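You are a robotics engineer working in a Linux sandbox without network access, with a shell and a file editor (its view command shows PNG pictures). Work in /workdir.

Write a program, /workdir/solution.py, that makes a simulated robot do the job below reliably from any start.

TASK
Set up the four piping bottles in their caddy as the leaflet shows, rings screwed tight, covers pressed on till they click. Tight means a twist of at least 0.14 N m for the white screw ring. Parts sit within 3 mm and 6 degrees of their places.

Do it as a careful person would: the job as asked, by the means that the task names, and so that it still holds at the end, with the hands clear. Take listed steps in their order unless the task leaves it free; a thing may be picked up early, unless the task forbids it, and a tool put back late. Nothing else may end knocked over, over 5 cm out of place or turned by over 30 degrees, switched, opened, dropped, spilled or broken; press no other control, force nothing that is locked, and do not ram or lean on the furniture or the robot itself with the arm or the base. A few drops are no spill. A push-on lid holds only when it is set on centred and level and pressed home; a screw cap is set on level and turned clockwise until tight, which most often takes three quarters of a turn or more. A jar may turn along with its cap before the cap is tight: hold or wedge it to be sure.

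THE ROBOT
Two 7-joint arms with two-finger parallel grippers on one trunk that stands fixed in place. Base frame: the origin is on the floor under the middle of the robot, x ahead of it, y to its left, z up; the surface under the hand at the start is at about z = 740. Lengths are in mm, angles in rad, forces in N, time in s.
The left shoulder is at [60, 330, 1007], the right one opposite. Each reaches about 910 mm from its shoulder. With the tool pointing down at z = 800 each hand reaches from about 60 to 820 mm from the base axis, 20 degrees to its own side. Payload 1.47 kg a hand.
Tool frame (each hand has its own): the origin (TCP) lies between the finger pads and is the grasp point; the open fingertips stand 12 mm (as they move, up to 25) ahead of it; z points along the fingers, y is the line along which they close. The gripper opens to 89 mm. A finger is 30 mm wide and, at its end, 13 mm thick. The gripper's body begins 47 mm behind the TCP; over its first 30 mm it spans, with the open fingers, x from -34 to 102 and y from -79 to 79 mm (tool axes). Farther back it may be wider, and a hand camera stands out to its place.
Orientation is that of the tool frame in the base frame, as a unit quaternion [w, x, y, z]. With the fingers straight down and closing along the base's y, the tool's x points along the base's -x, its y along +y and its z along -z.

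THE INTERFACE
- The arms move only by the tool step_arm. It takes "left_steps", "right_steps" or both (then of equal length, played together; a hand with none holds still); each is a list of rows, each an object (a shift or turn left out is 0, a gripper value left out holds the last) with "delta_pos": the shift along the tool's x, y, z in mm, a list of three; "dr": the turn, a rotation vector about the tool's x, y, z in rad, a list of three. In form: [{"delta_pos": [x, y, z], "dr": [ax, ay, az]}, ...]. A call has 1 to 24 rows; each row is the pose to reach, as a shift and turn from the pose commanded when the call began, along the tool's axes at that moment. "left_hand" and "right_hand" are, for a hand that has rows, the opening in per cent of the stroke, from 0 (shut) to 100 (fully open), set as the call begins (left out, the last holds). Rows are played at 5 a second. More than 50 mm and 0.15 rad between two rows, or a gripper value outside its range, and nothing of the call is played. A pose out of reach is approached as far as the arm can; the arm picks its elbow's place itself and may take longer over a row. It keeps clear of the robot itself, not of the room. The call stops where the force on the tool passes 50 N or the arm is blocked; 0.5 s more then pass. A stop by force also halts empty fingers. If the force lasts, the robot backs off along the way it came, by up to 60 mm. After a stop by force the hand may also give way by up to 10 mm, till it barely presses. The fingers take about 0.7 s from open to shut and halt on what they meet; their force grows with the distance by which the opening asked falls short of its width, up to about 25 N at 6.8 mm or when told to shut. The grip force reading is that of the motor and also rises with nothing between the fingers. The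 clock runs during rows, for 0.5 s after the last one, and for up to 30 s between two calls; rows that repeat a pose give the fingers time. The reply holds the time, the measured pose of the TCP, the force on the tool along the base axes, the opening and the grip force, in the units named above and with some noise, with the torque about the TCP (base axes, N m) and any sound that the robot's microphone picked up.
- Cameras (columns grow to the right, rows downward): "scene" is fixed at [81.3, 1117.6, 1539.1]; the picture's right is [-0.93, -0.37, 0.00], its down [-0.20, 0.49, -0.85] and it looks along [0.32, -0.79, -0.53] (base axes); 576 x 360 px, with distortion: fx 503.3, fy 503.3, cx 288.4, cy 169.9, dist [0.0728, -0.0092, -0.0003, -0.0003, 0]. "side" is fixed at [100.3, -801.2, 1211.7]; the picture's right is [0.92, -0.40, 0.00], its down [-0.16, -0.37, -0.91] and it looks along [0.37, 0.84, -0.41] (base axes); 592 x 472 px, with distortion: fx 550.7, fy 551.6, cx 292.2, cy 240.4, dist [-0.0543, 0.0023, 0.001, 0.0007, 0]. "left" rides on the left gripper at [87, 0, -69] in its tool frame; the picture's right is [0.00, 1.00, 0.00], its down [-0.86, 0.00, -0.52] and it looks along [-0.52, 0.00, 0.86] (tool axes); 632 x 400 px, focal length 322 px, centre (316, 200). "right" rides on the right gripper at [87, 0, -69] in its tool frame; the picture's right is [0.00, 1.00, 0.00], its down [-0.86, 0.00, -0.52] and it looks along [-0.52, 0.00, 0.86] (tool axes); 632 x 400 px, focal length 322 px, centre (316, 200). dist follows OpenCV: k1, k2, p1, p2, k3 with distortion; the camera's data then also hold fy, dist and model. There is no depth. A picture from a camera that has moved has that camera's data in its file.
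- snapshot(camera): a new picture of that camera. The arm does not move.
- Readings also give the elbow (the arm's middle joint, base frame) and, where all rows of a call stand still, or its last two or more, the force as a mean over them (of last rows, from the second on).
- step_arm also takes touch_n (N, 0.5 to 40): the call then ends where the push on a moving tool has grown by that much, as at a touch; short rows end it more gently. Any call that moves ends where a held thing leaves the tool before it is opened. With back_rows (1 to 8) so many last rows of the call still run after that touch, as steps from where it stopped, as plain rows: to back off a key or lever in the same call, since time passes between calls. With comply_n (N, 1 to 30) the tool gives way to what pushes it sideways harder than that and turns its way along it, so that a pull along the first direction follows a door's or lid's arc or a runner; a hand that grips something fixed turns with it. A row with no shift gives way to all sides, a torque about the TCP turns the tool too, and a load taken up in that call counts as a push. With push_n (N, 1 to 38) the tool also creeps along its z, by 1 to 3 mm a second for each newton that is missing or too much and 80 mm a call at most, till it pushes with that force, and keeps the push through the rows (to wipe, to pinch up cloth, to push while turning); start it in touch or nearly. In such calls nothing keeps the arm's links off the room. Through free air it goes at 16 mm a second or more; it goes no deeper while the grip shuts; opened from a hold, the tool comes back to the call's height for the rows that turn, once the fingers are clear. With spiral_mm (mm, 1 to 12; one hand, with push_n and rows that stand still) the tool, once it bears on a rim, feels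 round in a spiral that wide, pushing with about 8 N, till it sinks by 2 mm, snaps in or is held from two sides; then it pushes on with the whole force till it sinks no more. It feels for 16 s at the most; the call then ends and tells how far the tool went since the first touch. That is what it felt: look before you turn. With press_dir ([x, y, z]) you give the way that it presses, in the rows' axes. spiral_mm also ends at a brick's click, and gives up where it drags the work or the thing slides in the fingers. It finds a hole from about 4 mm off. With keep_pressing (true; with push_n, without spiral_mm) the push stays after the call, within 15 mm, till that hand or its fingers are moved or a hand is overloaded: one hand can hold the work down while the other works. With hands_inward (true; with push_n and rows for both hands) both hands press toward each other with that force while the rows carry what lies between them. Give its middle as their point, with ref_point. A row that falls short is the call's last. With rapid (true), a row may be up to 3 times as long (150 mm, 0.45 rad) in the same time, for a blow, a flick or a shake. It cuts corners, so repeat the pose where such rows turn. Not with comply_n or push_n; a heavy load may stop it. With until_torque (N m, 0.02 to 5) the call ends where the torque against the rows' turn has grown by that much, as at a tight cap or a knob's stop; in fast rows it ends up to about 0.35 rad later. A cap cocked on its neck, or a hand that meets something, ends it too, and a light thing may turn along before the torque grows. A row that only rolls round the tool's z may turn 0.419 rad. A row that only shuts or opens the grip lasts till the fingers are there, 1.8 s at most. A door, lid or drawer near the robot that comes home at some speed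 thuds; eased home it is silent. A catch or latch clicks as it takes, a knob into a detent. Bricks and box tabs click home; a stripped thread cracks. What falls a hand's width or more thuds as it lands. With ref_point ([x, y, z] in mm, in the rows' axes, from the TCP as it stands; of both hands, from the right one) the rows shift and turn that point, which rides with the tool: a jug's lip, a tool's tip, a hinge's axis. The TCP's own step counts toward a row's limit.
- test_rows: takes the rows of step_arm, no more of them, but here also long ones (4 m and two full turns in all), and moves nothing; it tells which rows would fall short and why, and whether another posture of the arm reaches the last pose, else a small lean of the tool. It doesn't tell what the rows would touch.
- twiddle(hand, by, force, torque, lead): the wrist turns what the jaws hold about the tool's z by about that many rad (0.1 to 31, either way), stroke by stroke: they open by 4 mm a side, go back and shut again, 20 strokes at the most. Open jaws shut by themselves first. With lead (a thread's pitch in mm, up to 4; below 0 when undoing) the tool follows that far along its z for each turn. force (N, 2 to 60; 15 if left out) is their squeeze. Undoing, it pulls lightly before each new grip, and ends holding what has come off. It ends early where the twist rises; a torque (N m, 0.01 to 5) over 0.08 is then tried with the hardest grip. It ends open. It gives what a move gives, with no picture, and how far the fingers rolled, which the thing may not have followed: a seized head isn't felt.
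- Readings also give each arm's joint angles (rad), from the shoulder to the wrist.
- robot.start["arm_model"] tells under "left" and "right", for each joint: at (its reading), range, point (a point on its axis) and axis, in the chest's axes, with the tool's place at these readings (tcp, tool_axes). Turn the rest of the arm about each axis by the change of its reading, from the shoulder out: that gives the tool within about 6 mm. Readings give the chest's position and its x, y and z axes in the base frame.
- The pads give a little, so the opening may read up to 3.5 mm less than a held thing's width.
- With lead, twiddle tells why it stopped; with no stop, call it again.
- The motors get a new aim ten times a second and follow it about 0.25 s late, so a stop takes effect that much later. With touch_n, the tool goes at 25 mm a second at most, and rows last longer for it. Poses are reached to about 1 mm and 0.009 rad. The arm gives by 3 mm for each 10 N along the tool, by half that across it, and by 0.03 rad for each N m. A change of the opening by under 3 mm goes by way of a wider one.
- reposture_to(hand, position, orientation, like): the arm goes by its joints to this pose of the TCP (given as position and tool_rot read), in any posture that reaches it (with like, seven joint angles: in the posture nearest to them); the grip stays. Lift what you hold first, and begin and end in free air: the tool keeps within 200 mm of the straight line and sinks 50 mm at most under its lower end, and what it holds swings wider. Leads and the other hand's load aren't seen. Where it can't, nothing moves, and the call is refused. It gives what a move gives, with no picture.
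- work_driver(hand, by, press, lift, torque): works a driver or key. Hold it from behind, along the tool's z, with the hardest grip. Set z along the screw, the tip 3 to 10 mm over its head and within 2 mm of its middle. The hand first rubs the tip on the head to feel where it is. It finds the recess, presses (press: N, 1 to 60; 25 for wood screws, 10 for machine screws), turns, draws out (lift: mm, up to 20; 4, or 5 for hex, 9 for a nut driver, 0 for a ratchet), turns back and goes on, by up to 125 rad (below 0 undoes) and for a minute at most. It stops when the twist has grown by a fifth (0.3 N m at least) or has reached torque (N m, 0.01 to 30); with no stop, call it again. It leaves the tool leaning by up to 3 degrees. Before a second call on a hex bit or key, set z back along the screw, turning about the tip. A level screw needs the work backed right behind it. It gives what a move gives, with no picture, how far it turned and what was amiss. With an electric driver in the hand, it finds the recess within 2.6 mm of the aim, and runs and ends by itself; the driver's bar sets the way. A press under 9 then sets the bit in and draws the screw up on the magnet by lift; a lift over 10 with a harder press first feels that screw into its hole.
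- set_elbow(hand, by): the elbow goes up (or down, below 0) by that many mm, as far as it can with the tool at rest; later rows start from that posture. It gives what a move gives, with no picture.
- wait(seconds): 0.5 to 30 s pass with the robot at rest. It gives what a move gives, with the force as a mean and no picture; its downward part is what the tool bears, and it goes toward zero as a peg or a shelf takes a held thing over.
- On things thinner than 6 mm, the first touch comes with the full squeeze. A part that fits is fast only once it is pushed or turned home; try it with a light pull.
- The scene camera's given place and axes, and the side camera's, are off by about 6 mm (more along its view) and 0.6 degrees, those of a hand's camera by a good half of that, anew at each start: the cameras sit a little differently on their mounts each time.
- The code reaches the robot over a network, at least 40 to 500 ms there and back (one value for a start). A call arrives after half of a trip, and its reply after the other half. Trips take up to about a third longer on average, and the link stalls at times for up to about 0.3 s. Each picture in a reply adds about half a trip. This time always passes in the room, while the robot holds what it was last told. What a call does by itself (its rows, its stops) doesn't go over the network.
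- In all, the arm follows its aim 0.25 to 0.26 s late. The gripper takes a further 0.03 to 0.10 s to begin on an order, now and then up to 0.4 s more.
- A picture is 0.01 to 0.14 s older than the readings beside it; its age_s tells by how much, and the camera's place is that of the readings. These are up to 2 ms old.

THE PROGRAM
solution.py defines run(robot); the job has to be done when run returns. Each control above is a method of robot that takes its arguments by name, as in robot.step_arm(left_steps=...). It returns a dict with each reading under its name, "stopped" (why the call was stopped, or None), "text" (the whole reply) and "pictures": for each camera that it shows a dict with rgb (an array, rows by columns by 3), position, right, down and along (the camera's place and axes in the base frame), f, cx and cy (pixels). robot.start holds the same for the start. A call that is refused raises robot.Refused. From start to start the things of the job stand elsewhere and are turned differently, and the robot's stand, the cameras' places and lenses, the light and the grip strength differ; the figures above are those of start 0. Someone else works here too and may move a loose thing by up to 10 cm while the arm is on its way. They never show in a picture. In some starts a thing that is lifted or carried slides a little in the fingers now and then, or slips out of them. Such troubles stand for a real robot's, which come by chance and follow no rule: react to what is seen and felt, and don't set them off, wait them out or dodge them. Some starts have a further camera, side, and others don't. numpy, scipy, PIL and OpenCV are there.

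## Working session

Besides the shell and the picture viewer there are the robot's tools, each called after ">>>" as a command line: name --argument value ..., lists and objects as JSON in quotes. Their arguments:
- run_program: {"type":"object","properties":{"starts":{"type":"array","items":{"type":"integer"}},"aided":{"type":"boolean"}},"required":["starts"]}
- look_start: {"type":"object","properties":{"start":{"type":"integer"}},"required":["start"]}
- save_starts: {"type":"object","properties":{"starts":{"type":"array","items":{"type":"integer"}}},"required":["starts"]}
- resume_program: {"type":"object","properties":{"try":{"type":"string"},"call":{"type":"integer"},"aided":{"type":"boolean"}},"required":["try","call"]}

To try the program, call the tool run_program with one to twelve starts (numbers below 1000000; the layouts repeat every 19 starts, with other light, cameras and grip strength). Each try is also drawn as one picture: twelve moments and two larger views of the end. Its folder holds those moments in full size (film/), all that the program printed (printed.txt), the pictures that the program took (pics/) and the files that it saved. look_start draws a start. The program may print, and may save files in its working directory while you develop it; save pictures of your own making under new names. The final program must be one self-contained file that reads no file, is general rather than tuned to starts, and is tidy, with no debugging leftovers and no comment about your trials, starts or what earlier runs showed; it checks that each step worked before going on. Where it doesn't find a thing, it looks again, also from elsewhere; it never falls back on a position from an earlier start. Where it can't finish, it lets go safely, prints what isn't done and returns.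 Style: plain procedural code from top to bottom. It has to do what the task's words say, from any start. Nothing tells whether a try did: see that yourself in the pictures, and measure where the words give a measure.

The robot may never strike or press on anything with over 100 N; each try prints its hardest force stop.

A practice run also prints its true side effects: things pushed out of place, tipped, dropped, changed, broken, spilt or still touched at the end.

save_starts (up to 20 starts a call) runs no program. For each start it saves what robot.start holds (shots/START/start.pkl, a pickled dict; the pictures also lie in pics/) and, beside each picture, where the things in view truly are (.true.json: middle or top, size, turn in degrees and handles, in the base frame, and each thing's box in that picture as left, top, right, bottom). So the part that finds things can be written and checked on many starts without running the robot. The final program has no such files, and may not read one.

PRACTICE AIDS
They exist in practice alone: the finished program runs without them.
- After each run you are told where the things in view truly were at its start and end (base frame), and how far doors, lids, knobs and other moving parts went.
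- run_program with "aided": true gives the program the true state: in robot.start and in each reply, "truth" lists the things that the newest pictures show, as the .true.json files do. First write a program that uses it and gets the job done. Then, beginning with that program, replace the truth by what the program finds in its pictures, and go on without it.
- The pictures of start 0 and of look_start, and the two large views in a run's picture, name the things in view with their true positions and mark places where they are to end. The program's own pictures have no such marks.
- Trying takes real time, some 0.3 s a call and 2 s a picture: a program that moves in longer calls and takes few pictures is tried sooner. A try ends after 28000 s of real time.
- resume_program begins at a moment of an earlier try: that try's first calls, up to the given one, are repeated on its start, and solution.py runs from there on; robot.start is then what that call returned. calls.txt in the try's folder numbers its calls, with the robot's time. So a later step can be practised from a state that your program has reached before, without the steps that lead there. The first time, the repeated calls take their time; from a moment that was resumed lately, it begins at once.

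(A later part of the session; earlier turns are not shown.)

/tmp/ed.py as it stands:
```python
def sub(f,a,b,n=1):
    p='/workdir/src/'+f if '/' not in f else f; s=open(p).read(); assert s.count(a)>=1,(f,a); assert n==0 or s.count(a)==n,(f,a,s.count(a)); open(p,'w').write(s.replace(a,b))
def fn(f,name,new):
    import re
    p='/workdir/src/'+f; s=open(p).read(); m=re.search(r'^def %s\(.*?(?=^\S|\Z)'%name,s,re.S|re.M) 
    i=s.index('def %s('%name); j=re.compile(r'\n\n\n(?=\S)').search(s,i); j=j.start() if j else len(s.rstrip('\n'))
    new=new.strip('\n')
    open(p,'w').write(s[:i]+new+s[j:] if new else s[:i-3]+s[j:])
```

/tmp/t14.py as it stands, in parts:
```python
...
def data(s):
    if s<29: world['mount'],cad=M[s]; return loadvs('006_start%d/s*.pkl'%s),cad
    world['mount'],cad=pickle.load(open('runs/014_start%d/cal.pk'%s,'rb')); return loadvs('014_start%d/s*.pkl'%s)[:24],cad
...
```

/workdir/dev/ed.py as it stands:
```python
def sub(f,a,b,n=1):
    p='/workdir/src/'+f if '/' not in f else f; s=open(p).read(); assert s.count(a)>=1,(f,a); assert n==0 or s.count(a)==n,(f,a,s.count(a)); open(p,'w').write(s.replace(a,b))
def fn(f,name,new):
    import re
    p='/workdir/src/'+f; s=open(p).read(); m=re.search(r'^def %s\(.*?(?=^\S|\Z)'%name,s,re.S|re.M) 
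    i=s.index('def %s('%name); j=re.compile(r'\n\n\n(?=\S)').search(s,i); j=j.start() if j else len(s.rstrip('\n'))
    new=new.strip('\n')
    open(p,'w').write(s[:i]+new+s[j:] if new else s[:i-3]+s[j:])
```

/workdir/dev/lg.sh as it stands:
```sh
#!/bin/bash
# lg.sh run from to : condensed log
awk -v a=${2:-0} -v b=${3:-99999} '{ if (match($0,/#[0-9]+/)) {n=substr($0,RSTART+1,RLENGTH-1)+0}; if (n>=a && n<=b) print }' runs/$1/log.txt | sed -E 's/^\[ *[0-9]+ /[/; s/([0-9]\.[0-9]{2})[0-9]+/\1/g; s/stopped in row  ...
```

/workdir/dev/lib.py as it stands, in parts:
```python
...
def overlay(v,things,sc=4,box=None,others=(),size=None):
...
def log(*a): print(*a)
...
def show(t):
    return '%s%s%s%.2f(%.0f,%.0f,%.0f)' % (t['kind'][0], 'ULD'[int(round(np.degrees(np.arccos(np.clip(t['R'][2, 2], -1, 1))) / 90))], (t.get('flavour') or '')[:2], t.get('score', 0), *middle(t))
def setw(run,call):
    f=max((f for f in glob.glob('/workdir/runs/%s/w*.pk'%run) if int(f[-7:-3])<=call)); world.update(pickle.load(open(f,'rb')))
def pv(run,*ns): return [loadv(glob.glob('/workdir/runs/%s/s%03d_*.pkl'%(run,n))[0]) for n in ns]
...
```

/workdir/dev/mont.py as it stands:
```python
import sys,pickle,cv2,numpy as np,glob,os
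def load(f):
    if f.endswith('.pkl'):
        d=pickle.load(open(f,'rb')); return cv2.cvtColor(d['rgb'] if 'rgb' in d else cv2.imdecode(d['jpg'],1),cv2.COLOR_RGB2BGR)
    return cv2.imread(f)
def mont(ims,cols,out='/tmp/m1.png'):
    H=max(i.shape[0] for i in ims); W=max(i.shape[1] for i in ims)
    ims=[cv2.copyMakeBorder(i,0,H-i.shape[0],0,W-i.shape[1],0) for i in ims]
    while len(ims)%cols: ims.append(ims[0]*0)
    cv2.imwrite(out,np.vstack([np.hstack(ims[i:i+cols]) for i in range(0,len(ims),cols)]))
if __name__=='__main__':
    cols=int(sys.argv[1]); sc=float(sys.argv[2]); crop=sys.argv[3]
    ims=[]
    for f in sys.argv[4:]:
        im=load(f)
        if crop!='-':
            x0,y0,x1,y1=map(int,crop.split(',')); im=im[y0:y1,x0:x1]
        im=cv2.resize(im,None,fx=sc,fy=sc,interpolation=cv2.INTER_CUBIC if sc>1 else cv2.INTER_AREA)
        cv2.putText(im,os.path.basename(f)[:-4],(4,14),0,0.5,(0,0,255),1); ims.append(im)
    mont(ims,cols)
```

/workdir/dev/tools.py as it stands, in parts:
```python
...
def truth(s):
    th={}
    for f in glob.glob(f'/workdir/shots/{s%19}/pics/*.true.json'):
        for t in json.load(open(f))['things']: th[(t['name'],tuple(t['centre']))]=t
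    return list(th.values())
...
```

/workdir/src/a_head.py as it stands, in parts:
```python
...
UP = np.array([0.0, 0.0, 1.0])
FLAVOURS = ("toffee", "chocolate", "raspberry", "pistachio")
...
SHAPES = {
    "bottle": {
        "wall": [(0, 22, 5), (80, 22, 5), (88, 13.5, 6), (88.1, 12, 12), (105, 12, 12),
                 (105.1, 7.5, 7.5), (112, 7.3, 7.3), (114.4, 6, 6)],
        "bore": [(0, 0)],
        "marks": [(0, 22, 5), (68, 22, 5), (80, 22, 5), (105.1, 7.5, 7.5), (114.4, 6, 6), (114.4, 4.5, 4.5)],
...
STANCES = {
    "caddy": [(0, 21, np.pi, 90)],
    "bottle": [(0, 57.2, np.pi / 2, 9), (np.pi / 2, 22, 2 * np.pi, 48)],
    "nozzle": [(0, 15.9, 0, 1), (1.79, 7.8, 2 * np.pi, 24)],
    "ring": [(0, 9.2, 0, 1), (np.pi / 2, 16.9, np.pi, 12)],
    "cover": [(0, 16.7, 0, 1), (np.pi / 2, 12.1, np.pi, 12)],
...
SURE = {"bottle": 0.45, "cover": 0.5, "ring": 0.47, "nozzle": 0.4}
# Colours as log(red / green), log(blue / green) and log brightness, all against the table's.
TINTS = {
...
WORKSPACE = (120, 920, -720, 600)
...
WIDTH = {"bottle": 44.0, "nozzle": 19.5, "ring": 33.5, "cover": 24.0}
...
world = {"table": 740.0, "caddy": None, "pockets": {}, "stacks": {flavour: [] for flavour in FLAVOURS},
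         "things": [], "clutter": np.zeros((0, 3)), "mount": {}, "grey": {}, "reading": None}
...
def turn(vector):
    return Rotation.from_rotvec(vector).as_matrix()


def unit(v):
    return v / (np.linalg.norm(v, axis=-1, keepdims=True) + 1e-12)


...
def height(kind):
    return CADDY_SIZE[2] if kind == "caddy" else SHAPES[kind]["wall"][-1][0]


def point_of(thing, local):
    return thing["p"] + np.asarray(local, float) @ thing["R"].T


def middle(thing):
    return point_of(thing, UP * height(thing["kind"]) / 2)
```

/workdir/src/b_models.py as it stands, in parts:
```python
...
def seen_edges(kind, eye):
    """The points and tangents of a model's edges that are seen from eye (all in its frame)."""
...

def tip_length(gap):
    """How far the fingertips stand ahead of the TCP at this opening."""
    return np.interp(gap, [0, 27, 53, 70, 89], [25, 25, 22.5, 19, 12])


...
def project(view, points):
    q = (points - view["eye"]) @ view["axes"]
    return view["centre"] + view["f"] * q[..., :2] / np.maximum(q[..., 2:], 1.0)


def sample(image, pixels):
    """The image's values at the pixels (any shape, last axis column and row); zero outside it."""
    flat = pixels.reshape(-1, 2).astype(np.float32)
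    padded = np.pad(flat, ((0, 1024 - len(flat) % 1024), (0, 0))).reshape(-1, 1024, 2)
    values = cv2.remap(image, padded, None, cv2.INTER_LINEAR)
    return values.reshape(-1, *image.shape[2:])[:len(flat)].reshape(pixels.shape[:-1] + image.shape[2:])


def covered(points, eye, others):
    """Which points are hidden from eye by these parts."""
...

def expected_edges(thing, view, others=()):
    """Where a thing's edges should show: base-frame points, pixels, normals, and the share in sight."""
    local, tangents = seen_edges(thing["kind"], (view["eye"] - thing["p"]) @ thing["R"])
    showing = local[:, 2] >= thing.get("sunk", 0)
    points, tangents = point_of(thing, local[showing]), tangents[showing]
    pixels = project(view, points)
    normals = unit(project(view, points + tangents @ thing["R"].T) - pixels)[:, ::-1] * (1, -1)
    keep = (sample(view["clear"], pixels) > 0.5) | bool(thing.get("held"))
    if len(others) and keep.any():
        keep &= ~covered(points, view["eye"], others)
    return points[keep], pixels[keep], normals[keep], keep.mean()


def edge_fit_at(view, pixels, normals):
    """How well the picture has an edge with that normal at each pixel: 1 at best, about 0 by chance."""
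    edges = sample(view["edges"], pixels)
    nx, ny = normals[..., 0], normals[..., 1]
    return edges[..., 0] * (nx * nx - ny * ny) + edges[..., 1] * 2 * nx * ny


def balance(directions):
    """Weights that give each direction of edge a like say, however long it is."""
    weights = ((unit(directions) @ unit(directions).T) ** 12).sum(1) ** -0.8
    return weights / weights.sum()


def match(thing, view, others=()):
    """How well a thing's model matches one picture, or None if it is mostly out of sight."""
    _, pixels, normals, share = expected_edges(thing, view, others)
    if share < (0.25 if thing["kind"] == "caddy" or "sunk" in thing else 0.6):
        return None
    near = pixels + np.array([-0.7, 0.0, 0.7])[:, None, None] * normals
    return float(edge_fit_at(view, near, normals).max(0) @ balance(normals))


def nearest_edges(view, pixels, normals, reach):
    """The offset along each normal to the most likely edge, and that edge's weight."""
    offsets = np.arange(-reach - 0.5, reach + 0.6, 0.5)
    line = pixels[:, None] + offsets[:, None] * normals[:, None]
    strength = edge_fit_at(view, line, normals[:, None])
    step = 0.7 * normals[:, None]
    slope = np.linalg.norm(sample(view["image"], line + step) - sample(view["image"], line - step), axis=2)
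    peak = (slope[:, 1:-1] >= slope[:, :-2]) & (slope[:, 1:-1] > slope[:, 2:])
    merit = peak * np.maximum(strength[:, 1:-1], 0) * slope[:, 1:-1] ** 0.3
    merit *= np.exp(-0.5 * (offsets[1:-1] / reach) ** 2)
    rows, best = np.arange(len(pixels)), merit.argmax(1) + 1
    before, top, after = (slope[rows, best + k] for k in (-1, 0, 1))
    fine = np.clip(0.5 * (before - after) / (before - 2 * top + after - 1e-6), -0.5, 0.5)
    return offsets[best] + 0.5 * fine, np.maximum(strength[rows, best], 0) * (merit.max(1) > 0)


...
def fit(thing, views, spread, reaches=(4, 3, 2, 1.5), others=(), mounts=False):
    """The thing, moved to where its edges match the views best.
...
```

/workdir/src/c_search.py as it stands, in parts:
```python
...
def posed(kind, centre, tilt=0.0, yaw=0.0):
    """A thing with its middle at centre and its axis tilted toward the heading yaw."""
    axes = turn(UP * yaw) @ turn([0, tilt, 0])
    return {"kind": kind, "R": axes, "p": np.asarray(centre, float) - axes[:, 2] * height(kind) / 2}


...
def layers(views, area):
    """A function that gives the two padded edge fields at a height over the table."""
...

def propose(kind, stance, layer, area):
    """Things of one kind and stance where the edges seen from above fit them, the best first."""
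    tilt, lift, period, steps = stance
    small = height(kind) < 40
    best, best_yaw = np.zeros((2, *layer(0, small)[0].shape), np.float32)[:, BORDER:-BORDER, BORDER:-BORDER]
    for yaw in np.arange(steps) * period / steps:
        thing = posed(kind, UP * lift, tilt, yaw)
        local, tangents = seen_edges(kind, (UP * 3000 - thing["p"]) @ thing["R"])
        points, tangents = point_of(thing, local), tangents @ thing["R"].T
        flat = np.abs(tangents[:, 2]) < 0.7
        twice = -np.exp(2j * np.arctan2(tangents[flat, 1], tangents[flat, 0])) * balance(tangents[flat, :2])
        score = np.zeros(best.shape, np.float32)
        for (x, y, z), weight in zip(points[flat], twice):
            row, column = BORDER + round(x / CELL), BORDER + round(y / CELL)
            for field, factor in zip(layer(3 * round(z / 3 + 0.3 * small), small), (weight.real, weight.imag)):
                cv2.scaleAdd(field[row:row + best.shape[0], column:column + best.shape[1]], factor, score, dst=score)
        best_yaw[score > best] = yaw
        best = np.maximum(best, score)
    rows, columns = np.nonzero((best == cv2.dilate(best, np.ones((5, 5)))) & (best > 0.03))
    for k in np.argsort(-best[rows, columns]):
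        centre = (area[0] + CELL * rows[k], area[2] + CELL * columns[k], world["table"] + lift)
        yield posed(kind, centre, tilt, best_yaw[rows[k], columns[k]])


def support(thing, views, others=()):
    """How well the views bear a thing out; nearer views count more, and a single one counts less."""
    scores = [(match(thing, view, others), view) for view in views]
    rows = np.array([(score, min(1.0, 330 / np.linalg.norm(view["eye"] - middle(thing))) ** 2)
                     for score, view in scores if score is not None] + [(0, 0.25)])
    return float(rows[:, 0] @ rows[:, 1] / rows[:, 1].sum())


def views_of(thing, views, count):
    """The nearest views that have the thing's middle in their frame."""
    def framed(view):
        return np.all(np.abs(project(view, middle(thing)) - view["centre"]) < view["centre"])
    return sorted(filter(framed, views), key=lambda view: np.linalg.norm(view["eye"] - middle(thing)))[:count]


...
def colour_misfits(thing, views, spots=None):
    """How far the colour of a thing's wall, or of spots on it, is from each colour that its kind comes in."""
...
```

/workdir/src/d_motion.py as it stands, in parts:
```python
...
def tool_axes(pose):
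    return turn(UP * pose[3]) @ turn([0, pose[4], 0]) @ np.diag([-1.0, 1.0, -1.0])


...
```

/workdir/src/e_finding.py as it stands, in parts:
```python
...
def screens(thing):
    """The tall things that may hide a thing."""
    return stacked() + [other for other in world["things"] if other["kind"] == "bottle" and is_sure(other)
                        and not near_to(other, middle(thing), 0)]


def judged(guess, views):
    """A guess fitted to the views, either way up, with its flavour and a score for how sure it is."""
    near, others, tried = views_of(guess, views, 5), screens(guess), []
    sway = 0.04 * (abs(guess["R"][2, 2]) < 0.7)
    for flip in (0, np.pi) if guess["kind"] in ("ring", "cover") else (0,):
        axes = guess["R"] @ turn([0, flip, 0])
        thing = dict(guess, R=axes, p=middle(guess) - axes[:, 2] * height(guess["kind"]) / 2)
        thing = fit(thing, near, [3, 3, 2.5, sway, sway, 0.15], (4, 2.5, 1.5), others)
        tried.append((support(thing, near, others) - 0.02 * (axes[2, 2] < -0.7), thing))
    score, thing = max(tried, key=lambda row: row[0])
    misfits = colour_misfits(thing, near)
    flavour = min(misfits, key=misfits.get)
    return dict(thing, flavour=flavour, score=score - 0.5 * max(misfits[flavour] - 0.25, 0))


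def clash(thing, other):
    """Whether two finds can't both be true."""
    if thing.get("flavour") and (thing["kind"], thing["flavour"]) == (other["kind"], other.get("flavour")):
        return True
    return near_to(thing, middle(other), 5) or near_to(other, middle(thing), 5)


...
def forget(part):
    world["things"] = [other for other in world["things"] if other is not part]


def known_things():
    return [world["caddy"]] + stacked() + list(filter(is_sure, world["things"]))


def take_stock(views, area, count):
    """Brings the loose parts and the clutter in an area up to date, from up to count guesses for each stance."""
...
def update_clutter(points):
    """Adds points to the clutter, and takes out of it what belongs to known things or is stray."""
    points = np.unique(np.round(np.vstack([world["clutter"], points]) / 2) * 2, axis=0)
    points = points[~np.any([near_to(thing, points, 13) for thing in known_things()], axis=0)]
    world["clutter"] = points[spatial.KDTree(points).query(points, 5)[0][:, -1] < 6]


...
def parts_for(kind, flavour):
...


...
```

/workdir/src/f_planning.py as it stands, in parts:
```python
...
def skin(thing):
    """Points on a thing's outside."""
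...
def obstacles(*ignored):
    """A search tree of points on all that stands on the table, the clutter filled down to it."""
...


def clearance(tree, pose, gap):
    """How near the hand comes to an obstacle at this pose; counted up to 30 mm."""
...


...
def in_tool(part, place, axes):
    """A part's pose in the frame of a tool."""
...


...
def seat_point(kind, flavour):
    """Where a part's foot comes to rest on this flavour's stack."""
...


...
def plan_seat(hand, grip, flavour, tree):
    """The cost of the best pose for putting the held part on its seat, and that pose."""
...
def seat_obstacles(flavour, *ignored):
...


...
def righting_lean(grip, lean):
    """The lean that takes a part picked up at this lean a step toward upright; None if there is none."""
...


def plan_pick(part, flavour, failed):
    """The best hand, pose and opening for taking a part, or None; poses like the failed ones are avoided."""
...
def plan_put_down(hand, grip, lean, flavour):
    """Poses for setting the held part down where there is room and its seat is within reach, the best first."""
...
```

```bash
cd /workdir; for s in 38 41 46 56; do echo "--- $s"; W=200 dev/lg.sh 016_start$s 73 | grep -v "=====" | cut -c1-190; done; grep -h slot runs/016*/log.txt | cut -c16-; for s in 39 50 52; do dev/lg.sh 016_start$s 73 | grep -E "plan|closed|grip|put|joints"; done
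```

```text
--- 38
[#80 p37] round [ 661. -271.6 746.3] [cUra0.68(591,-377,756), cUch0.76(664,-187,756), nL0.26(732,-186,749), nL0.30(659,-270,748)]
[#87 p40] round [191.7 228.2 747.8] []
[#93 p43] round [755.2 204.8 747.3] []
[#100 p46] round [ 589.2 -450. 746.2] [cUra0.68(592,-377,756), nL0.28(590,-451,747)]
[#106 p49] round [ 713.9 -626.4 747.7] [nU0.30(737,-749,758)]
[#110 p51] round [ 736.7 -749.3 757.6] [nU0.25(758,-739,755), nL0.26(842,-758,748)]
[#112 p52] round [ 864.1 -692.7 755.2] [nU0.25(758,-739,755), nU0.29(864,-693,755), nL0.26(842,-758,748), nU0.28(817,-753,757), nU0.29(874,-740,756), nL0.32(985,-689,749), nL0.37(845,-718,75
[#112 p52] no plan
--- 41
[#74 p34] stock [530.9 91.8 739.6] -0.55 [bUra0.63(417,181,799), bUto0.67(652,-168,799), bUpi0.60(546,317,799), bUch0.67(708,246,799), cUto0.79(371,-259,756), cUpi0.73(713,-413,757), cUch0.7
[#74 p34] slot 0 MB 357
[#79 p36] round [813.8 39.4 745.7] []
[#86 p39] round [ 193.8 -287. 747.8] []
[#95 p42] round [466.7 449.8 749.2] []
[#102 p45] round [ 639.7 -552.1 743.8] [nL0.34(641,-553,745)]
[#102 p45] no plan
--- 46
[#80 p37] round [ 381.3 -161.6 748.6] [bUra0.53(314,-121,799), cUra0.73(411,-279,760), nL0.49(381,-161,748)]
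[#80 p37] no plan
--- 56
[#80 p37] round [ 342.5 -212.4 749. ] [cUch0.73(226,-185,756), nL0.32(343,-213,748)]
[#80 p37] plan right [ 343.8 -207.6 770. 263.6 -13.8] 43.5 room 16.9
[#84 p37] lower right left 1.5 None [0.8, -0.2, 0.0]
[#85 p38] hover nL0.40(343,-213,748) shift [ 3.3 1.7 -0.1] match 0.50
[#87 p38] lower right left -0.4 None [0.4, -0.1, -0.5]
[#88 p38] lower right left 2.7 TOUCH [0.9, -0.3, -0.3]
[#90 p38] closed 18.2 22.2 [ 0.3 -0.2 0.2]
[#93 p39] grip 0.52 [-16.6 0.3 21.7] was [-15.7 0. 21.3] axis [99.9 -0.4 4.6] was [100. -0.1 0.4]
[#94 p39] put down [ 369.8 -321.8 774.3 -33.5 -13.8] False
[#97 p39] lower right left 0.2 None [0.7, -0.9, 0.9]
[#98 p39] lower right left 9.9 TOUCH [0.7, 0.2, 1.1]
[#103 p39] joints [1.56, -1.44, -0.94, 2.45, -0.99, 1.84, -1.56]
[#109 p42] round [ 374.9 -325.5 755.9] [nL0.36(376,-325,751)]
[#109 p42] plan right [ 371.6 -322.7 773.3 327.4 -13.8] 43.5 room 30.0
[#113 p42] lower right left -1.3 None [0.0, -0.1, -0.1]
[#114 p43] hover nL0.40(376,-325,751) shift [-0.8 0.6 0.1] match 0.51
[#116 p43] lower right left 0.0 None [0.3, 0.6, 0.0]
[#117 p43] lower right left 3.2 TOUCH [0.2, -0.2, 0.9]
[#119 p43] closed 21.6 22.1 [ 0.1 -0.3 0. ]
[#122 p44] grip 0.52 [-15.1 0.7 21.1] was [-15.4 0.1 22.3] axis [100. -1.8 0.6] was [100. -0.5 -3.1]
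[#123 p44] put down [ 292.5 -309.2 770.5 -26.4 67. ] False
[#126 p44] lower right left 0.8 None [-0.3, 0.2, -0.2]
[#127 p44] lower right left 11.3 TOUCH [-0.7, 0.5, 1.0]
[#132 p44] joints [1.37, -1.46, -0.78, 2.66, -0.81, 1.80, -1.64]
[#138 p47] round [ 275.3 -299.9 755.9] [cUch0.73(226,-185,756), nU0.45(229,-380,756), nU0.48(282,-303,759)]
slot 1 MB 356
slot 5 MB 357
slot 0 MB 357
slot 3 MB 357
slot 6 MB 357
slot 2 MB 357
slot 4 MB 358
[#80 p37] plan right [ 489.6 -290.2 773.2 237.9 -13.8] 43.5 room 28.0
[#95 p38] closed 21.9 26.8 [ 0.1 -0.1 0.3]
[#98 p39] grip 0.49 [-15.1 -0.2 21.1] was [-15.7 -0. 22.9] axis [100. 0.2 0. ] was [99.9 0.2 -4.2]
[#99 p39] put down [ 402.8 -219.5 770.4 -82.2 67. ] False
[#108 p39] joints [0.49, -0.36, -0.17, 2.41, -0.06, 1.08, -1.34]
[#80 p37] plan right [532.1 -90.7 771.4 264.3 -25.8] 33.5 room 7.3
[#91 p38] closed 19.1 28.0 [-0.1 -0.4 1. ]
[#94 p39] grip 0.49 [-13.6 0.6 28.9] was [-12.2 -0. 28.6] axis [ 97.6 0.2 -21.6] was [ 96.5 0. -26.2]
[#95 p39] put down [609.2 52.6 769.8 -66.3 67. ] False
[#104 p39] joints [3.05, -1.21, -1.61, 1.01, -1.00, 1.57, -1.02]
[#80 p37] plan right [ 452.7 -368.9 773.5 100.5 -13.8] 27.5 room 5.1
[#90 p38] closed 20.2 22.0 [0.2 0. 0.4]
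[#93 p39] grip 0.53 [-14.6 0.3 27.6] was [-14.8 -0. 27.1] axis [ 99.2 0.1 -12.6] was [99.7 0.1 -7.4]
[#94 p39] put down [391.8 157.8 771.1 -45.1 67. ] right hand would fall short: row 7, 8, 9, 10 (row 7: joint 7 at its end (1 is at the shoulder); short by 14.0 mm and 1.2
[#95 p39] put down [ 280.1 -248.5 771.1 -77.1 67. ] False
[#105 p39] joints [1.17, -1.09, -0.61, 2.70, -0.53, 1.45, -0.87]
```

```bash
cd /workdir; cat > /tmp/t17.py <<'E'
exec(open('/workdir/dev/lib.py').read())
ims=[]
for run,ns,c in (('016_start38',(35,36,37),(659,-270)),('016_start56',(35,36,37),(343,-213)),('016_start39',(35,36,37),(488,-295)),('016_start41',(43,44,45),(641,-553))):
    setw(run,75); vs=pv(run,*ns); area=(c[0]-40,c[0]+40,c[1]-40,c[1]+40)
    js=[judged(g,vs) for g in itertools.islice(propose('nozzle',STANCES['nozzle'][1],layers(vs,area),area),6)]
    t=max(js,key=lambda t:t['score']); print(run,[show(j) for j in js],[round(match(t,v) or 0,2) for v in vs],colour_misfits(t,vs))
    ims+=[overlay(v,[t],size=260) for v in vs]
    for v in vs:
        c=project(v,middle(t)); ims.append(overlay(v,[],box=(int(c[0])-35,int(c[1])-35,70,70),size=260))
mont(ims,6)
E
python3 /tmp/t17.py; W=400 dev/lg.sh 016_start41 74 74 | head -1; grep stock runs/016_start41/log.txt | grep -o "n[UL]0[^']*" | tr '\n' ' '
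```

```text
016_start38 ['nL0.30(659,-270,748)', 'nL0.21(643,-256,747)', 'nL0.17(643,-296,748)', 'nL0.18(647,-265,746)', 'nL0.18(678,-283,748)', 'nL0.14(643,-240,748)'] [0.33, 0.3, 0.35] {None: 0.12108661802157822}
016_start56 ['nL0.27(340,-216,746)', 'nL0.28(361,-222,746)', 'nL0.21(359,-213,748)', 'nL0.26(351,-217,747)', 'nL0.21(326,-222,746)', 'nL0.26(367,-222,746)'] [0.28, 0.35, 0.27] {None: 0.20318833494882224}
016_start39 ['nL0.34(487,-295,748)', 'nL0.18(471,-278,746)', 'nL0.16(463,-282,747)', 'nL0.13(513,-297,747)', 'nL0.04(482,-323,748)', 'nL0.03(492,-333,748)'] [0.4, 0.4, 0.32] {None: 0.1294368816260995}
016_start41 ['nL0.30(642,-552,748)', 'nL0.24(648,-560,749)', 'nL-0.05(619,-571,749)', 'nL-0.10(618,-578,746)', 'nL-0.10(627,-579,745)', 'nL0.14(676,-585,750)'] [0.31, 0.36, 0.29] {None: 0.19586327383817873}
[#74 p34] stock [530.9 91.8 739.6] -0.55 [bUra0.63(417,181,799), bUto0.67(652,-168,799), bUpi0.60(546,317,799), bUch0.67(708,246,799), cUto0.79(371,-259,756), cUpi0.73(713,-413,757), cUch0.75(627,-106,756), cUra0.68(713,-130,757), rU0.71(366,-337,750), rU0.64(468,-44,749), rU0.64(495,-173,749), rU0.77(630,-303,754), nU0.53(376,-98,756), nU0.54(443,-340,760), nU0.49(511,17,756), nU0.26(872,-300,756
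nU0.53(376,-98,756) nU0.54(443,-340,760) nU0.49(511,17,756) nU0.26(872,-300,756) nU0.28(417,-242,758) nU0.25(188,-305,756) nU0.27(915,-193,758) nL0.28(640,-552,744) nL0.25(432,-552,747) nL0.28(467,450,749) nL0.26(489,-471,749) nL0.29(194,-287,748) nL0.27(198,218,748) nL0.31(814,39,746) nL0.26(772,-350,748) 
```

View /tmp/m1.png

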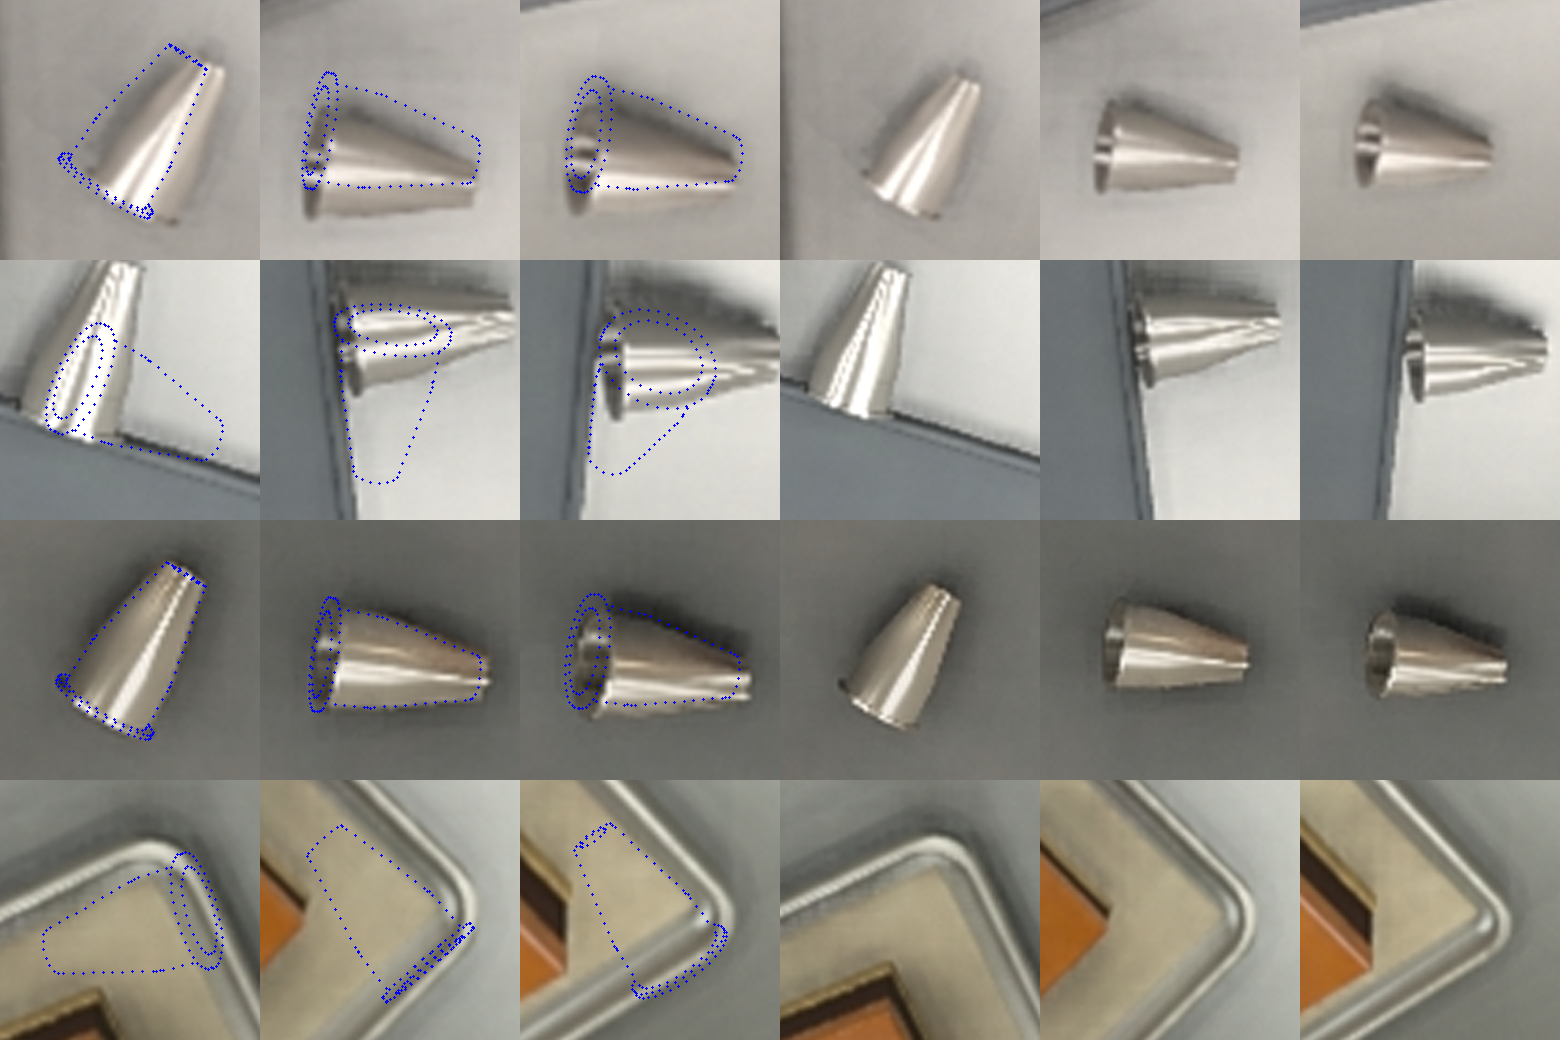

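```bash
cd /workdir; python3 - <<'E'
exec(open('/workdir/dev/ed.py').read())
sub('b_models.py','def tip_length(gap):','''def streaks(kind, eye):
    """Points and tangents on the wall that faces eye, for steel parts: their gleams run along these lines."""
    rows = np.array(SHAPES[kind]["wall"]).T if kind == "nozzle" else np.zeros((2, 0))
    if not rows.size:
        return np.zeros((2, 0, 3))
    z, angle = (grid.ravel() for grid in np.meshgrid(np.arange(4.0, 29, 3), np.linspace(-0.9, 0.9, 7)))
    way = np.exp(1j * (angle + np.arctan2(eye[1], eye[0])))
    low, high = (np.column_stack([(way * np.interp(z + k, *rows[:2])).real, (way * np.interp(z + k, *rows[:2])).imag, z + k])
                 for k in (0, 1))
    return low, unit(high - low)


def tip_length(gap):''')
sub('b_models.py','def nearest_edges(','''def gleam(thing, view):
    local, tangents = streaks(thing["kind"], (view["eye"] - thing["p"]) @ thing["R"])
    points = point_of(thing, local)
    pixels = project(view, points)
    normals = unit(project(view, points + tangents @ thing["R"].T) - pixels)[:, ::-1] * (1, -1)
    return float(edge_fit_at(view, pixels, normals).mean())


def nearest_edges(''')
E
cat > /tmp/t18.py <<'E'
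exec(open('/workdir/dev/lib.py').read())
def refine(g,vs):
    near=views_of(g,vs,5); best=None
    for dx,dy in ((0,0),(0,4),(0,-4),(4,0),(-4,0)):
        t=fit(dict(g,p=g['p']+[dx,dy,0]),near,[3,3,2.5,.04,.04,.15],(4,2.5,1.5))
        ok=[v for v in near if match(t,v) is not None]
        if not ok: continue
        a=support(t,near); b=np.mean([gleam(t,v) for v in ok])
        if best is None or a+.4*b>best[0]+.4*best[1]: best=(a,b,t)
    return best or (0,0,g)
for s in map(int,sys.argv[1:]):
    run='016_start%d'%s; setw(run,75); TR=truth(s)
    rounds=[(int(l.split(' p')[1].split(']')[0]),np.array(l.split('round [')[1].split(']')[0].split(),float)) for l in open('runs/%s/log.txt'%run) if ' round ' in l]
    out=[]
    for p,c in rounds:
        vs=[v for v in pv(run,p-2,p-1,p)]
        area=(c[0]-70,c[0]+70,c[1]-70,c[1]+70); lay=layers(vs,area)
        others=[t for t in known_things() if t['kind']!='nozzle']
        for k,st in enumerate(STANCES['nozzle']):
            js=[refine(g,vs) for g in itertools.islice((g for g in propose('nozzle',st,lay,area) if not any(clash(g,o) for o in others)),5)]
            if not js: continue
            a,b,t=max(js,key=lambda r:r[0]+.4*r[1])
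            d,u=min([(np.linalg.norm(middle(t)[:2]-u['centre'][:2]),i) for i,u in enumerate(TR) if 'nozzle' in u['name']])
            out.append('%s%s %.2f/%.2f%s'%('UL'[k],'' if d>25 else '~%.0f%s'%(d,'UL'[TR[u]['tilt']>20]),a,b,'(%d,%d)'%tuple(middle(t)[:2]) if d>25 else ''))
    print(s,' | '.join(out),flush=True)
E
export OMP_NUM_THREADS=1; python3 /tmp/t18.py 38 39 46 > /tmp/o1.txt & python3 /tmp/t18.py 41 50 52 56; wait; cat /tmp/o1.txt
```

```text
41 U 0.20/0.04(822,38) | L 0.10/0.26(798,-23) | U 0.08/0.05(132,-316) | L 0.22/-0.05(139,-328) | U 0.27/-0.00(460,517) | L 0.28/0.15(467,448) | U 0.31/-0.15(612,-585) | L 0.32/0.02(641,-551)
50 U~12L 0.24/-0.02 | L~1L 0.44/0.36 | U~1U 0.58/-0.02 | L~9U 0.25/0.06
52 U~0U 0.50/-0.00 | L~0L 0.35/0.37 | U 0.48/0.01(274,-231) | L 0.20/0.15(261,-196)
56 U~11L 0.22/-0.03 | L~9L 0.27/0.37 | U 0.29/0.09(382,-329) | L 0.36/0.41(375,-325) | U 0.49/-0.00(281,-302) | L 0.16/0.30(258,-246)
38 U~9L 0.21/-0.12 | L~2L 0.36/0.46 | U 0.10/0.01(173,282) | L 0.19/-0.02(146,287) | U 0.23/-0.03(760,203) | L 0.20/0.14(752,205) | U 0.23/0.01(589,-455) | L 0.26/0.22(568,-469) | U 0.19/-0.02(713,-615) | L 0.22/0.20(710,-622) | U 0.24/0.08(758,-734) | L 0.17/0.16(720,-694) | U 0.24/-0.06(920,-671) | L 0.27/0.04(843,-716)
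39 U 0.20/0.03(420,-239) | L~1L 0.38/0.42 | U 0.50/-0.01(398,-212) | L 0.21/0.11(420,-236)
46 U 0.26/-0.06(366,-189) | L~1L 0.50/0.38
```

```bash
cd /workdir; python3 - <<'E'
exec(open('/workdir/dev/ed.py').read())
fn('b_models.py','gleam','')
fn('b_models.py','streaks','''
def streaks(eye):
    """Points and tangents on the side of a nozzle that faces eye: the steel gleams along these lines."""
    wall = np.array(SHAPES["nozzle"]["wall"]).T
    z, angle = (grid.ravel() for grid in np.meshgrid(np.arange(4.0, 29, 3), np.linspace(-0.9, 0.9, 7)))
    angle = angle + np.arctan2(eye[1], eye[0])
    outward = np.column_stack([np.cos(angle), np.sin(angle), np.zeros(len(angle))])
    low, high = (outward * np.interp(z + k, wall[0], wall[1])[:, None] + UP * (z + k)[:, None] for k in (0, 1))
    return low, unit(high - low)
''')
fn('b_models.py','expected_edges','''
def lines_in(view, thing, local, tangents):
    """Short lines on a thing as a view shows them: their base-frame points, pixels and normals."""
    points = point_of(thing, local)
    pixels = project(view, points)
    return points, pixels, unit(project(view, points + tangents @ thing["R"].T) - pixels)[:, ::-1] * (1, -1)


def expected_edges(thing, view, others=()):
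    """Where a thing's edges should show: base-frame points, pixels, normals, and the share in sight."""
    local, tangents = seen_edges(thing["kind"], (view["eye"] - thing["p"]) @ thing["R"])
    showing = local[:, 2] >= thing.get("sunk", 0)
    points, pixels, normals = lines_in(view, thing, local[showing], tangents[showing])
    keep = (sample(view["clear"], pixels) > 0.5) | bool(thing.get("held"))
    if len(others) and keep.any():
        keep &= ~covered(points, view["eye"], others)
    return points[keep], pixels[keep], normals[keep], keep.mean()
''')
sub('b_models.py','''    return float(edge_fit_at(view, near, normals).max(0) @ balance(normals))''','''    score = edge_fit_at(view, near, normals).max(0) @ balance(normals)
    if thing["kind"] == "nozzle":
        _, pixels, normals = lines_in(view, thing, *streaks((view["eye"] - thing["p"]) @ thing["R"]))
        score += GLEAM * max(0, edge_fit_at(view, pixels, normals).mean())
    return float(score)''')
sub('a_head.py','# Colours as','# How much the gleams on a nozzle count beside its edges.\nGLEAM = 0.4\n# Colours as')
sub('c_search.py','''        local, tangents = seen_edges(kind, (UP * 3000 - thing["p"]) @ thing["R"])
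        points, tangents = point_of(thing, local), tangents @ thing["R"].T
        flat = np.abs(tangents[:, 2]) < 0.7
        twice = -np.exp(2j * np.arctan2(tangents[flat, 1], tangents[flat, 0])) * balance(tangents[flat, :2])
        score = np.zeros(best.shape, np.float32)
        for (x, y, z), weight in zip(points[flat], twice):
''','''        score = np.zeros(best.shape, np.float32)
        for (x, y, z), weight in zip(*template(thing)):
''')
sub('c_search.py','''        thing = posed(kind, UP * lift, tilt, yaw)
''','')
sub('c_search.py','zip(*template(thing))','zip(*template(posed(kind, UP * lift, tilt, yaw)))')
sub('c_search.py','def propose(','''def template(thing):
    """The level lines of a thing seen from above: their points, and weights that hold their directions."""
    eye = (UP * 3000 - thing["p"]) @ thing["R"]
    local, tangents = seen_edges(thing["kind"], eye)
    level = np.abs(tangents @ thing["R"][2]) < 0.7
    local, tangents = local[level], tangents[level]
    weights = balance(tangents @ thing["R"][:2].T)
    if thing["kind"] == "nozzle" and thing["R"][2, 2] < 0.7:
        more, more_tangents = streaks(eye)
        local, tangents = np.vstack([local, more]), np.vstack([tangents, more_tangents])
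        weights = np.append(weights, np.full(len(more), GLEAM / len(more)))
    return point_of(thing, local), -weights * np.exp(2j * np.arctan2(tangents @ thing["R"][1], tangents @ thing["R"][0]))


def propose(''')
fn('e_finding.py','judged','''
def judged(guess, views):
    """A guess fitted to the views from several sides, with its flavour and a score for how sure it is."""
    kind, lying = guess["kind"], abs(guess["R"][2, 2]) < 0.7
    near, others, tried = views_of(guess, views, 5), screens(guess), []
    shifts = [(0, 0, 0)] + [(4, 0, 0), (-4, 0, 0), (0, 4, 0), (0, -4, 0)] * int(lying)
    for shift, flip in itertools.product(shifts, (0, np.pi) if kind in ("ring", "cover") else (0,)):
        axes = guess["R"] @ turn([0, flip, 0])
        thing = dict(guess, R=axes, p=middle(guess) + shift - axes[:, 2] * height(kind) / 2)
        thing = fit(thing, near, [3, 3, 2.5, 0.04 * lying, 0.04 * lying, 0.15], (4, 2.5, 1.5), others)
        tried.append((support(thing, near, others) - 0.02 * (axes[2, 2] < -0.7), thing))
        if tried[0][0] < 0.22:
            break
    score, thing = max(tried, key=lambda row: row[0])
    misfits = colour_misfits(thing, near)
    flavour = min(misfits, key=misfits.get)
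    return dict(thing, flavour=flavour, score=score - 0.5 * max(misfits[flavour] - 0.25, 0))
''')
E
cat > /tmp/t19.py <<'E'
exec(open('/workdir/dev/lib.py').read())
for s in map(int,sys.argv[1:]):
    run='016_start%d'%s; setw(run,75); TR=truth(s); w0=dict(world)
    rounds=[(int(l.split(' p')[1].split(']')[0]),np.array(l.split('round [')[1].split(']')[0].split(),float)) for l in open('runs/%s/log.txt'%run) if ' round ' in l]
    def tag(t):
        d,u=min([(np.linalg.norm(middle(t)[:2]-u['centre'][:2]),i) for i,u in enumerate(TR) if 'nozzle' in u['name']])
        return show(t) if d>25 else show(t)[:6]+'~%.0f%s'%(d,'UL'[TR[u]['tilt']>20])
    t0=time.time(); world.update(things=[],clutter=np.zeros((0,3))); take_stock(pv(run,*range(1,25)),WORKSPACE,120)
    print(s,'%.0fs'%(time.time()-t0),' '.join(tag(t) for t in sorted(world['things'],key=lambda t:-t['score']) if t['kind']=='nozzle')[:250]); out=[]
    for p,c in rounds:
        world['things']=[t for t in w0['things'] if t['kind']!='nozzle']
        take_stock(pv(run,p-2,p-1,p),(c[0]-130,c[0]+130,c[1]-130,c[1]+130),15)
        out.append(' '.join(tag(t) for t in sorted(world['things'],key=lambda t:-t['score']) if t['kind']=='nozzle')[:70])
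    print('    ',' | '.join(out),flush=True)
E
export OMP_NUM_THREADS=1; python3 /tmp/t19.py 38 39 46 > /tmp/o1.txt & python3 /tmp/t19.py 41 50 52 56; wait; cat /tmp/o1.txt
```

```text
41 49s nU0.54~1U nU0.53~0U nU0.50~0U nL0.49~2L nU0.31(417,-242,758) nL0.30(397,457,746) nU0.29(908,-192,757) nU0.26(188,-305,756) nU0.26(472,446,759) nU0.26(645,-556,755) nU0.25(428,-556,754)
     nL0.30(800,39,748) nL0.28(811,-43,749) | nL0.26(117,-318,747) | nL0.30(519,337,746) nL0.30(468,448,748) | nL0.34(642,-552,747)
50 81s nL0.60~1L nU0.51~1U nU0.49~1U nU0.40~2U nU0.37(901,83,756) nL0.36(346,556,748) nU0.30(374,-450,755) nU0.29(841,-94,759) nU0.27(877,4,756) nU0.27(185,78,755) nU0.27(887,43,757) nU0.26(844,-52,758) nU0.26(185,-273,756) nU0.25(820,162,753) nU0.25(356,-6
     nL0.57~1L nU0.28(419,-198,756) | nU0.52(599,71,756) nU0.50~1U nU0.44~0U
52 44s nU0.54~1U nU0.51~1U nU0.49~1U nL0.48~1L nU0.31(697,-88,756) nU0.29(694,-128,757) nU0.27(258,520,754) nU0.26(258,573,756) nU0.26(696,169,753) nU0.25(494,-502,755)
     nU0.51~0U nU0.49~1U nL0.49~0L nL0.26(477,-372,747) nL0.26~25L nL0.26(4 | nU0.48(275,-231,759) nL0.29(203,-206,748) nU0.25(267,-191,758)
56 42s nU0.53~0U nU0.53~2U nL0.51~0L nU0.50~1U nU0.34(723,-212,758) nU0.32(721,-171,756) nU0.32(726,-251,756) nU0.28(258,520,759) nU0.26(323,448,759) nU0.26(258,570,756) nU0.26(267,-241,758) nU0.25(258,465,756) nU0.25(278,-552,755)
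     nL0.41~9L nL0.32~24L nL0.26(274,-237,749) nL0.26(229,-121,747) | nL0.51(376,-325,751) nL0.29(257,-458,748) | nU0.49(282,-303,759) nU0.46~2U nL0.27(259,-247,749)
38 51s nU0.61~0U nL0.56~1L nU0.48~1U nU0.47~1U nU0.38(907,77,757) nU0.30(889,78,758) nU0.28(824,-97,759) nU0.27(821,-139,758) nU0.26(873,38,758) nU0.25(818,-179,759)
     nL0.53~2L nL0.29(732,-179,748) | nL0.31(315,321,746) nL0.26(300,335,747) nL0.26(100,292,745) | nL0.26(761,122,748) nL0.25(779,195,747) | nL0.35(585,-451,748) | nU0.35(737,-749,758) nL0.31(710,-623,750) nL0.29(592,-598,747) nL0.27( | nL0.25(843,-760,746) | nU0.29(759,-739,756) nL0.29(887,-750,749) nU0.26(750,-755,755)
39 46s nL0.53~1L nU0.50~1U nU0.49~1U nU0.45~2U nU0.30(415,-240,758) nU0.29(906,-111,757) nU0.29(769,233,755) nU0.28(426,-551,757) nU0.26(819,145,757) nU0.26(827,190,755) nU0.25(909,-147,757)
     nL0.54~1L nU0.50~1U nU0.39~2U | nU0.50(399,-213,755) nL0.29(422,-134,742) nU0.26(416,-241,757)
46 42s nL0.63~1L nL0.62~1L nU0.51~0U nU0.51~1U nU0.32(718,33,757) nU0.30(719,10,754) nU0.29(812,-103,756) nU0.27(375,-501,756) nU0.25(803,-171,756)
     nL0.64~1L nL0.41(304,-146,747) nL0.28(362,-197,747)
```

```bash
cd /workdir; python3 - <<'E'
exec(open('/workdir/dev/ed.py').read())
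sub('b_models.py','max(0, edge_fit_at(view, pixels, normals).mean())','max(0, edge_fit_at(view, pixels, normals).mean() - 0.12)')
E
cat > /tmp/t20.py <<'E'
exec(open('/workdir/dev/lib.py').read())
for L in map(int,sys.argv[1:]):
    world.update(pickle.load(open('/tmp/W%d.pkl'%L,'rb'))); world['stacks']={f:[] for f in FLAVOURS}
    for t in world['things']:
        if t['score']>.345 and t['R'][2,2]<.7: t['score']=.6
    world['things']=[t for t in world['things'] if t['score']>.375]
    for t in world['things']: t['score']=max(t['score'],.5)
    update_clutter(np.zeros((0,3)))
    world["ground"] = spatial.Delaunay(np.vstack([skin(thing)[::20, :2] for thing in known_things()]))
    flavours = sorted(FLAVOURS, key=lambda flavour: -seat_point("bottle", flavour)[1]); out=[]; t0=time.time()
    for kind in ('bottle','nozzle','ring','cover'):
        for f in flavours:
            parts=parts_for(kind,f); seat=dict(kind=kind,flavour=f,p=seat_point(kind,f),R=world['caddy']['R'])
            if not parts: out.append('MISSING '+kind)
            else:
                part=max(parts,key=lambda t:t['p'][1]); plan=plan_pick(part,f,[])
                if plan is None: out.append('NOPLAN '+show(part))
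                else:
                    hand,pose,gap=plan; room=clearance(obstacles(part),pose,gap); grip=in_tool(part,pose[:3],tool_axes(pose)); forget(part)
                    c,sp=plan_seat(hand,grip,f,seat_obstacles(f)); s=''
                    if c==np.inf:
                        r=righting_lean(grip,pose[4]); pl=plan_put_down(hand,grip,pose[4] if r is None else r,f); s+=' down%d%s'%(len(pl),'!' if r is None else '')
                    else:
                        sr=clearance(seat_obstacles(f),sp,WIDTH[kind]+10)
                        if sr<8: s+=' seatroom%.0f'%sr
                    if room<6: s+=' room%.0f'%room
                    if abs(pose[4])>.01: s+=' lean%.0f'%np.degrees(pose[4])
                    if s: out.append(show(part)[:2]+hand[0]+s)
                forget(part)
            world['stacks'][f].append(seat)
    print('L%d %.0fs'%(L,time.time()-t0),'; '.join(out),flush=True)
E
export OMP_NUM_THREADS=1; python3 /tmp/t20.py 0 1 2 3 4 5 6 7 8 9 > /tmp/o1.txt 2>&1 & python3 /tmp/t20.py 10 11 12 13 14 15 16 17 18; wait; cat /tmp/o1.txt
```

```text
L10 26s bUr lean9; nUr lean-9; nUr lean17; cUr lean-9
L11 35s 
L12 40s nLr down306 lean-26; nUr lean9; NOPLAN cLpi0.60(596,-464,755)
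L13 30s nUr lean-9; nLr down233 room3 lean-14; cUr lean9
L14 31s nLl down714! room3 lean-26; cUr lean17
L15 28s bUl lean9; NOPLAN nU0.50(892,84,759); rUr lean-9
L16 33s nUr lean-9
L17 30s bUl lean-26; nUr lean-9; rUr lean17; cUr lean-26
L18 36s nLr down477 lean-14; nUl lean-17; rUr lean9
L0 34s nLr down251 room5 lean-14
L1 23s nUr lean-9; nUr lean-17; nUr room6 lean-17; MISSING nozzle; rUr lean-9; cUr lean-9; cUr lean-17
L2 28s nUr lean-9; rUr lean-9
L3 31s nLr down345 lean-14; rUr lean-9; cUr lean-9; cUr lean-9
L4 21s bUl lean-17; rUr lean-9; cUr lean-17
L5 19s bUl lean9; cUr lean9
L6 23s bUr lean9; NOPLAN nL0.60(373,-606,749); rUr lean9
L7 35s bUr lean9; cUr lean-9; cUr room6 lean9
L8 27s bUl seatroom3 lean-9; NOPLAN nL0.60(382,-164,749); nLr down180 lean-26
L9 30s nUr lean-17; rUr lean-17
```

```bash
cd /workdir; cat > /tmp/t21.py <<'E'
exec(open('/tmp/t14.py').read().split("if __name__")[0])
ims=[]
def crops(vs,c,n=3,hw=60):
    t=posed('ring',c)
    for v in views_of(t,vs,n):
        p=project(v,np.array(c,float)); k=int(hw*v['f']/np.linalg.norm(v['eye']-c)); ims.append(overlay(v,[],box=(int(p[0])-k,int(p[1])-k,2*k,2*k),size=330))
setw('016_start46',75); crops(pv('016_start46',35,36,37),(382,-162,748))
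setw('016_start52',75); crops(pv('016_start52',35,36,37),(452,-364,753))
setw('016_start50',75); crops(pv('016_start50',*range(13,25)),(596,-464,755))
vs,cad=data(25); crops(vs,(371,-602,753))
mont(ims,6)
E
python3 /tmp/t21.py
```

```text
(no output)
```

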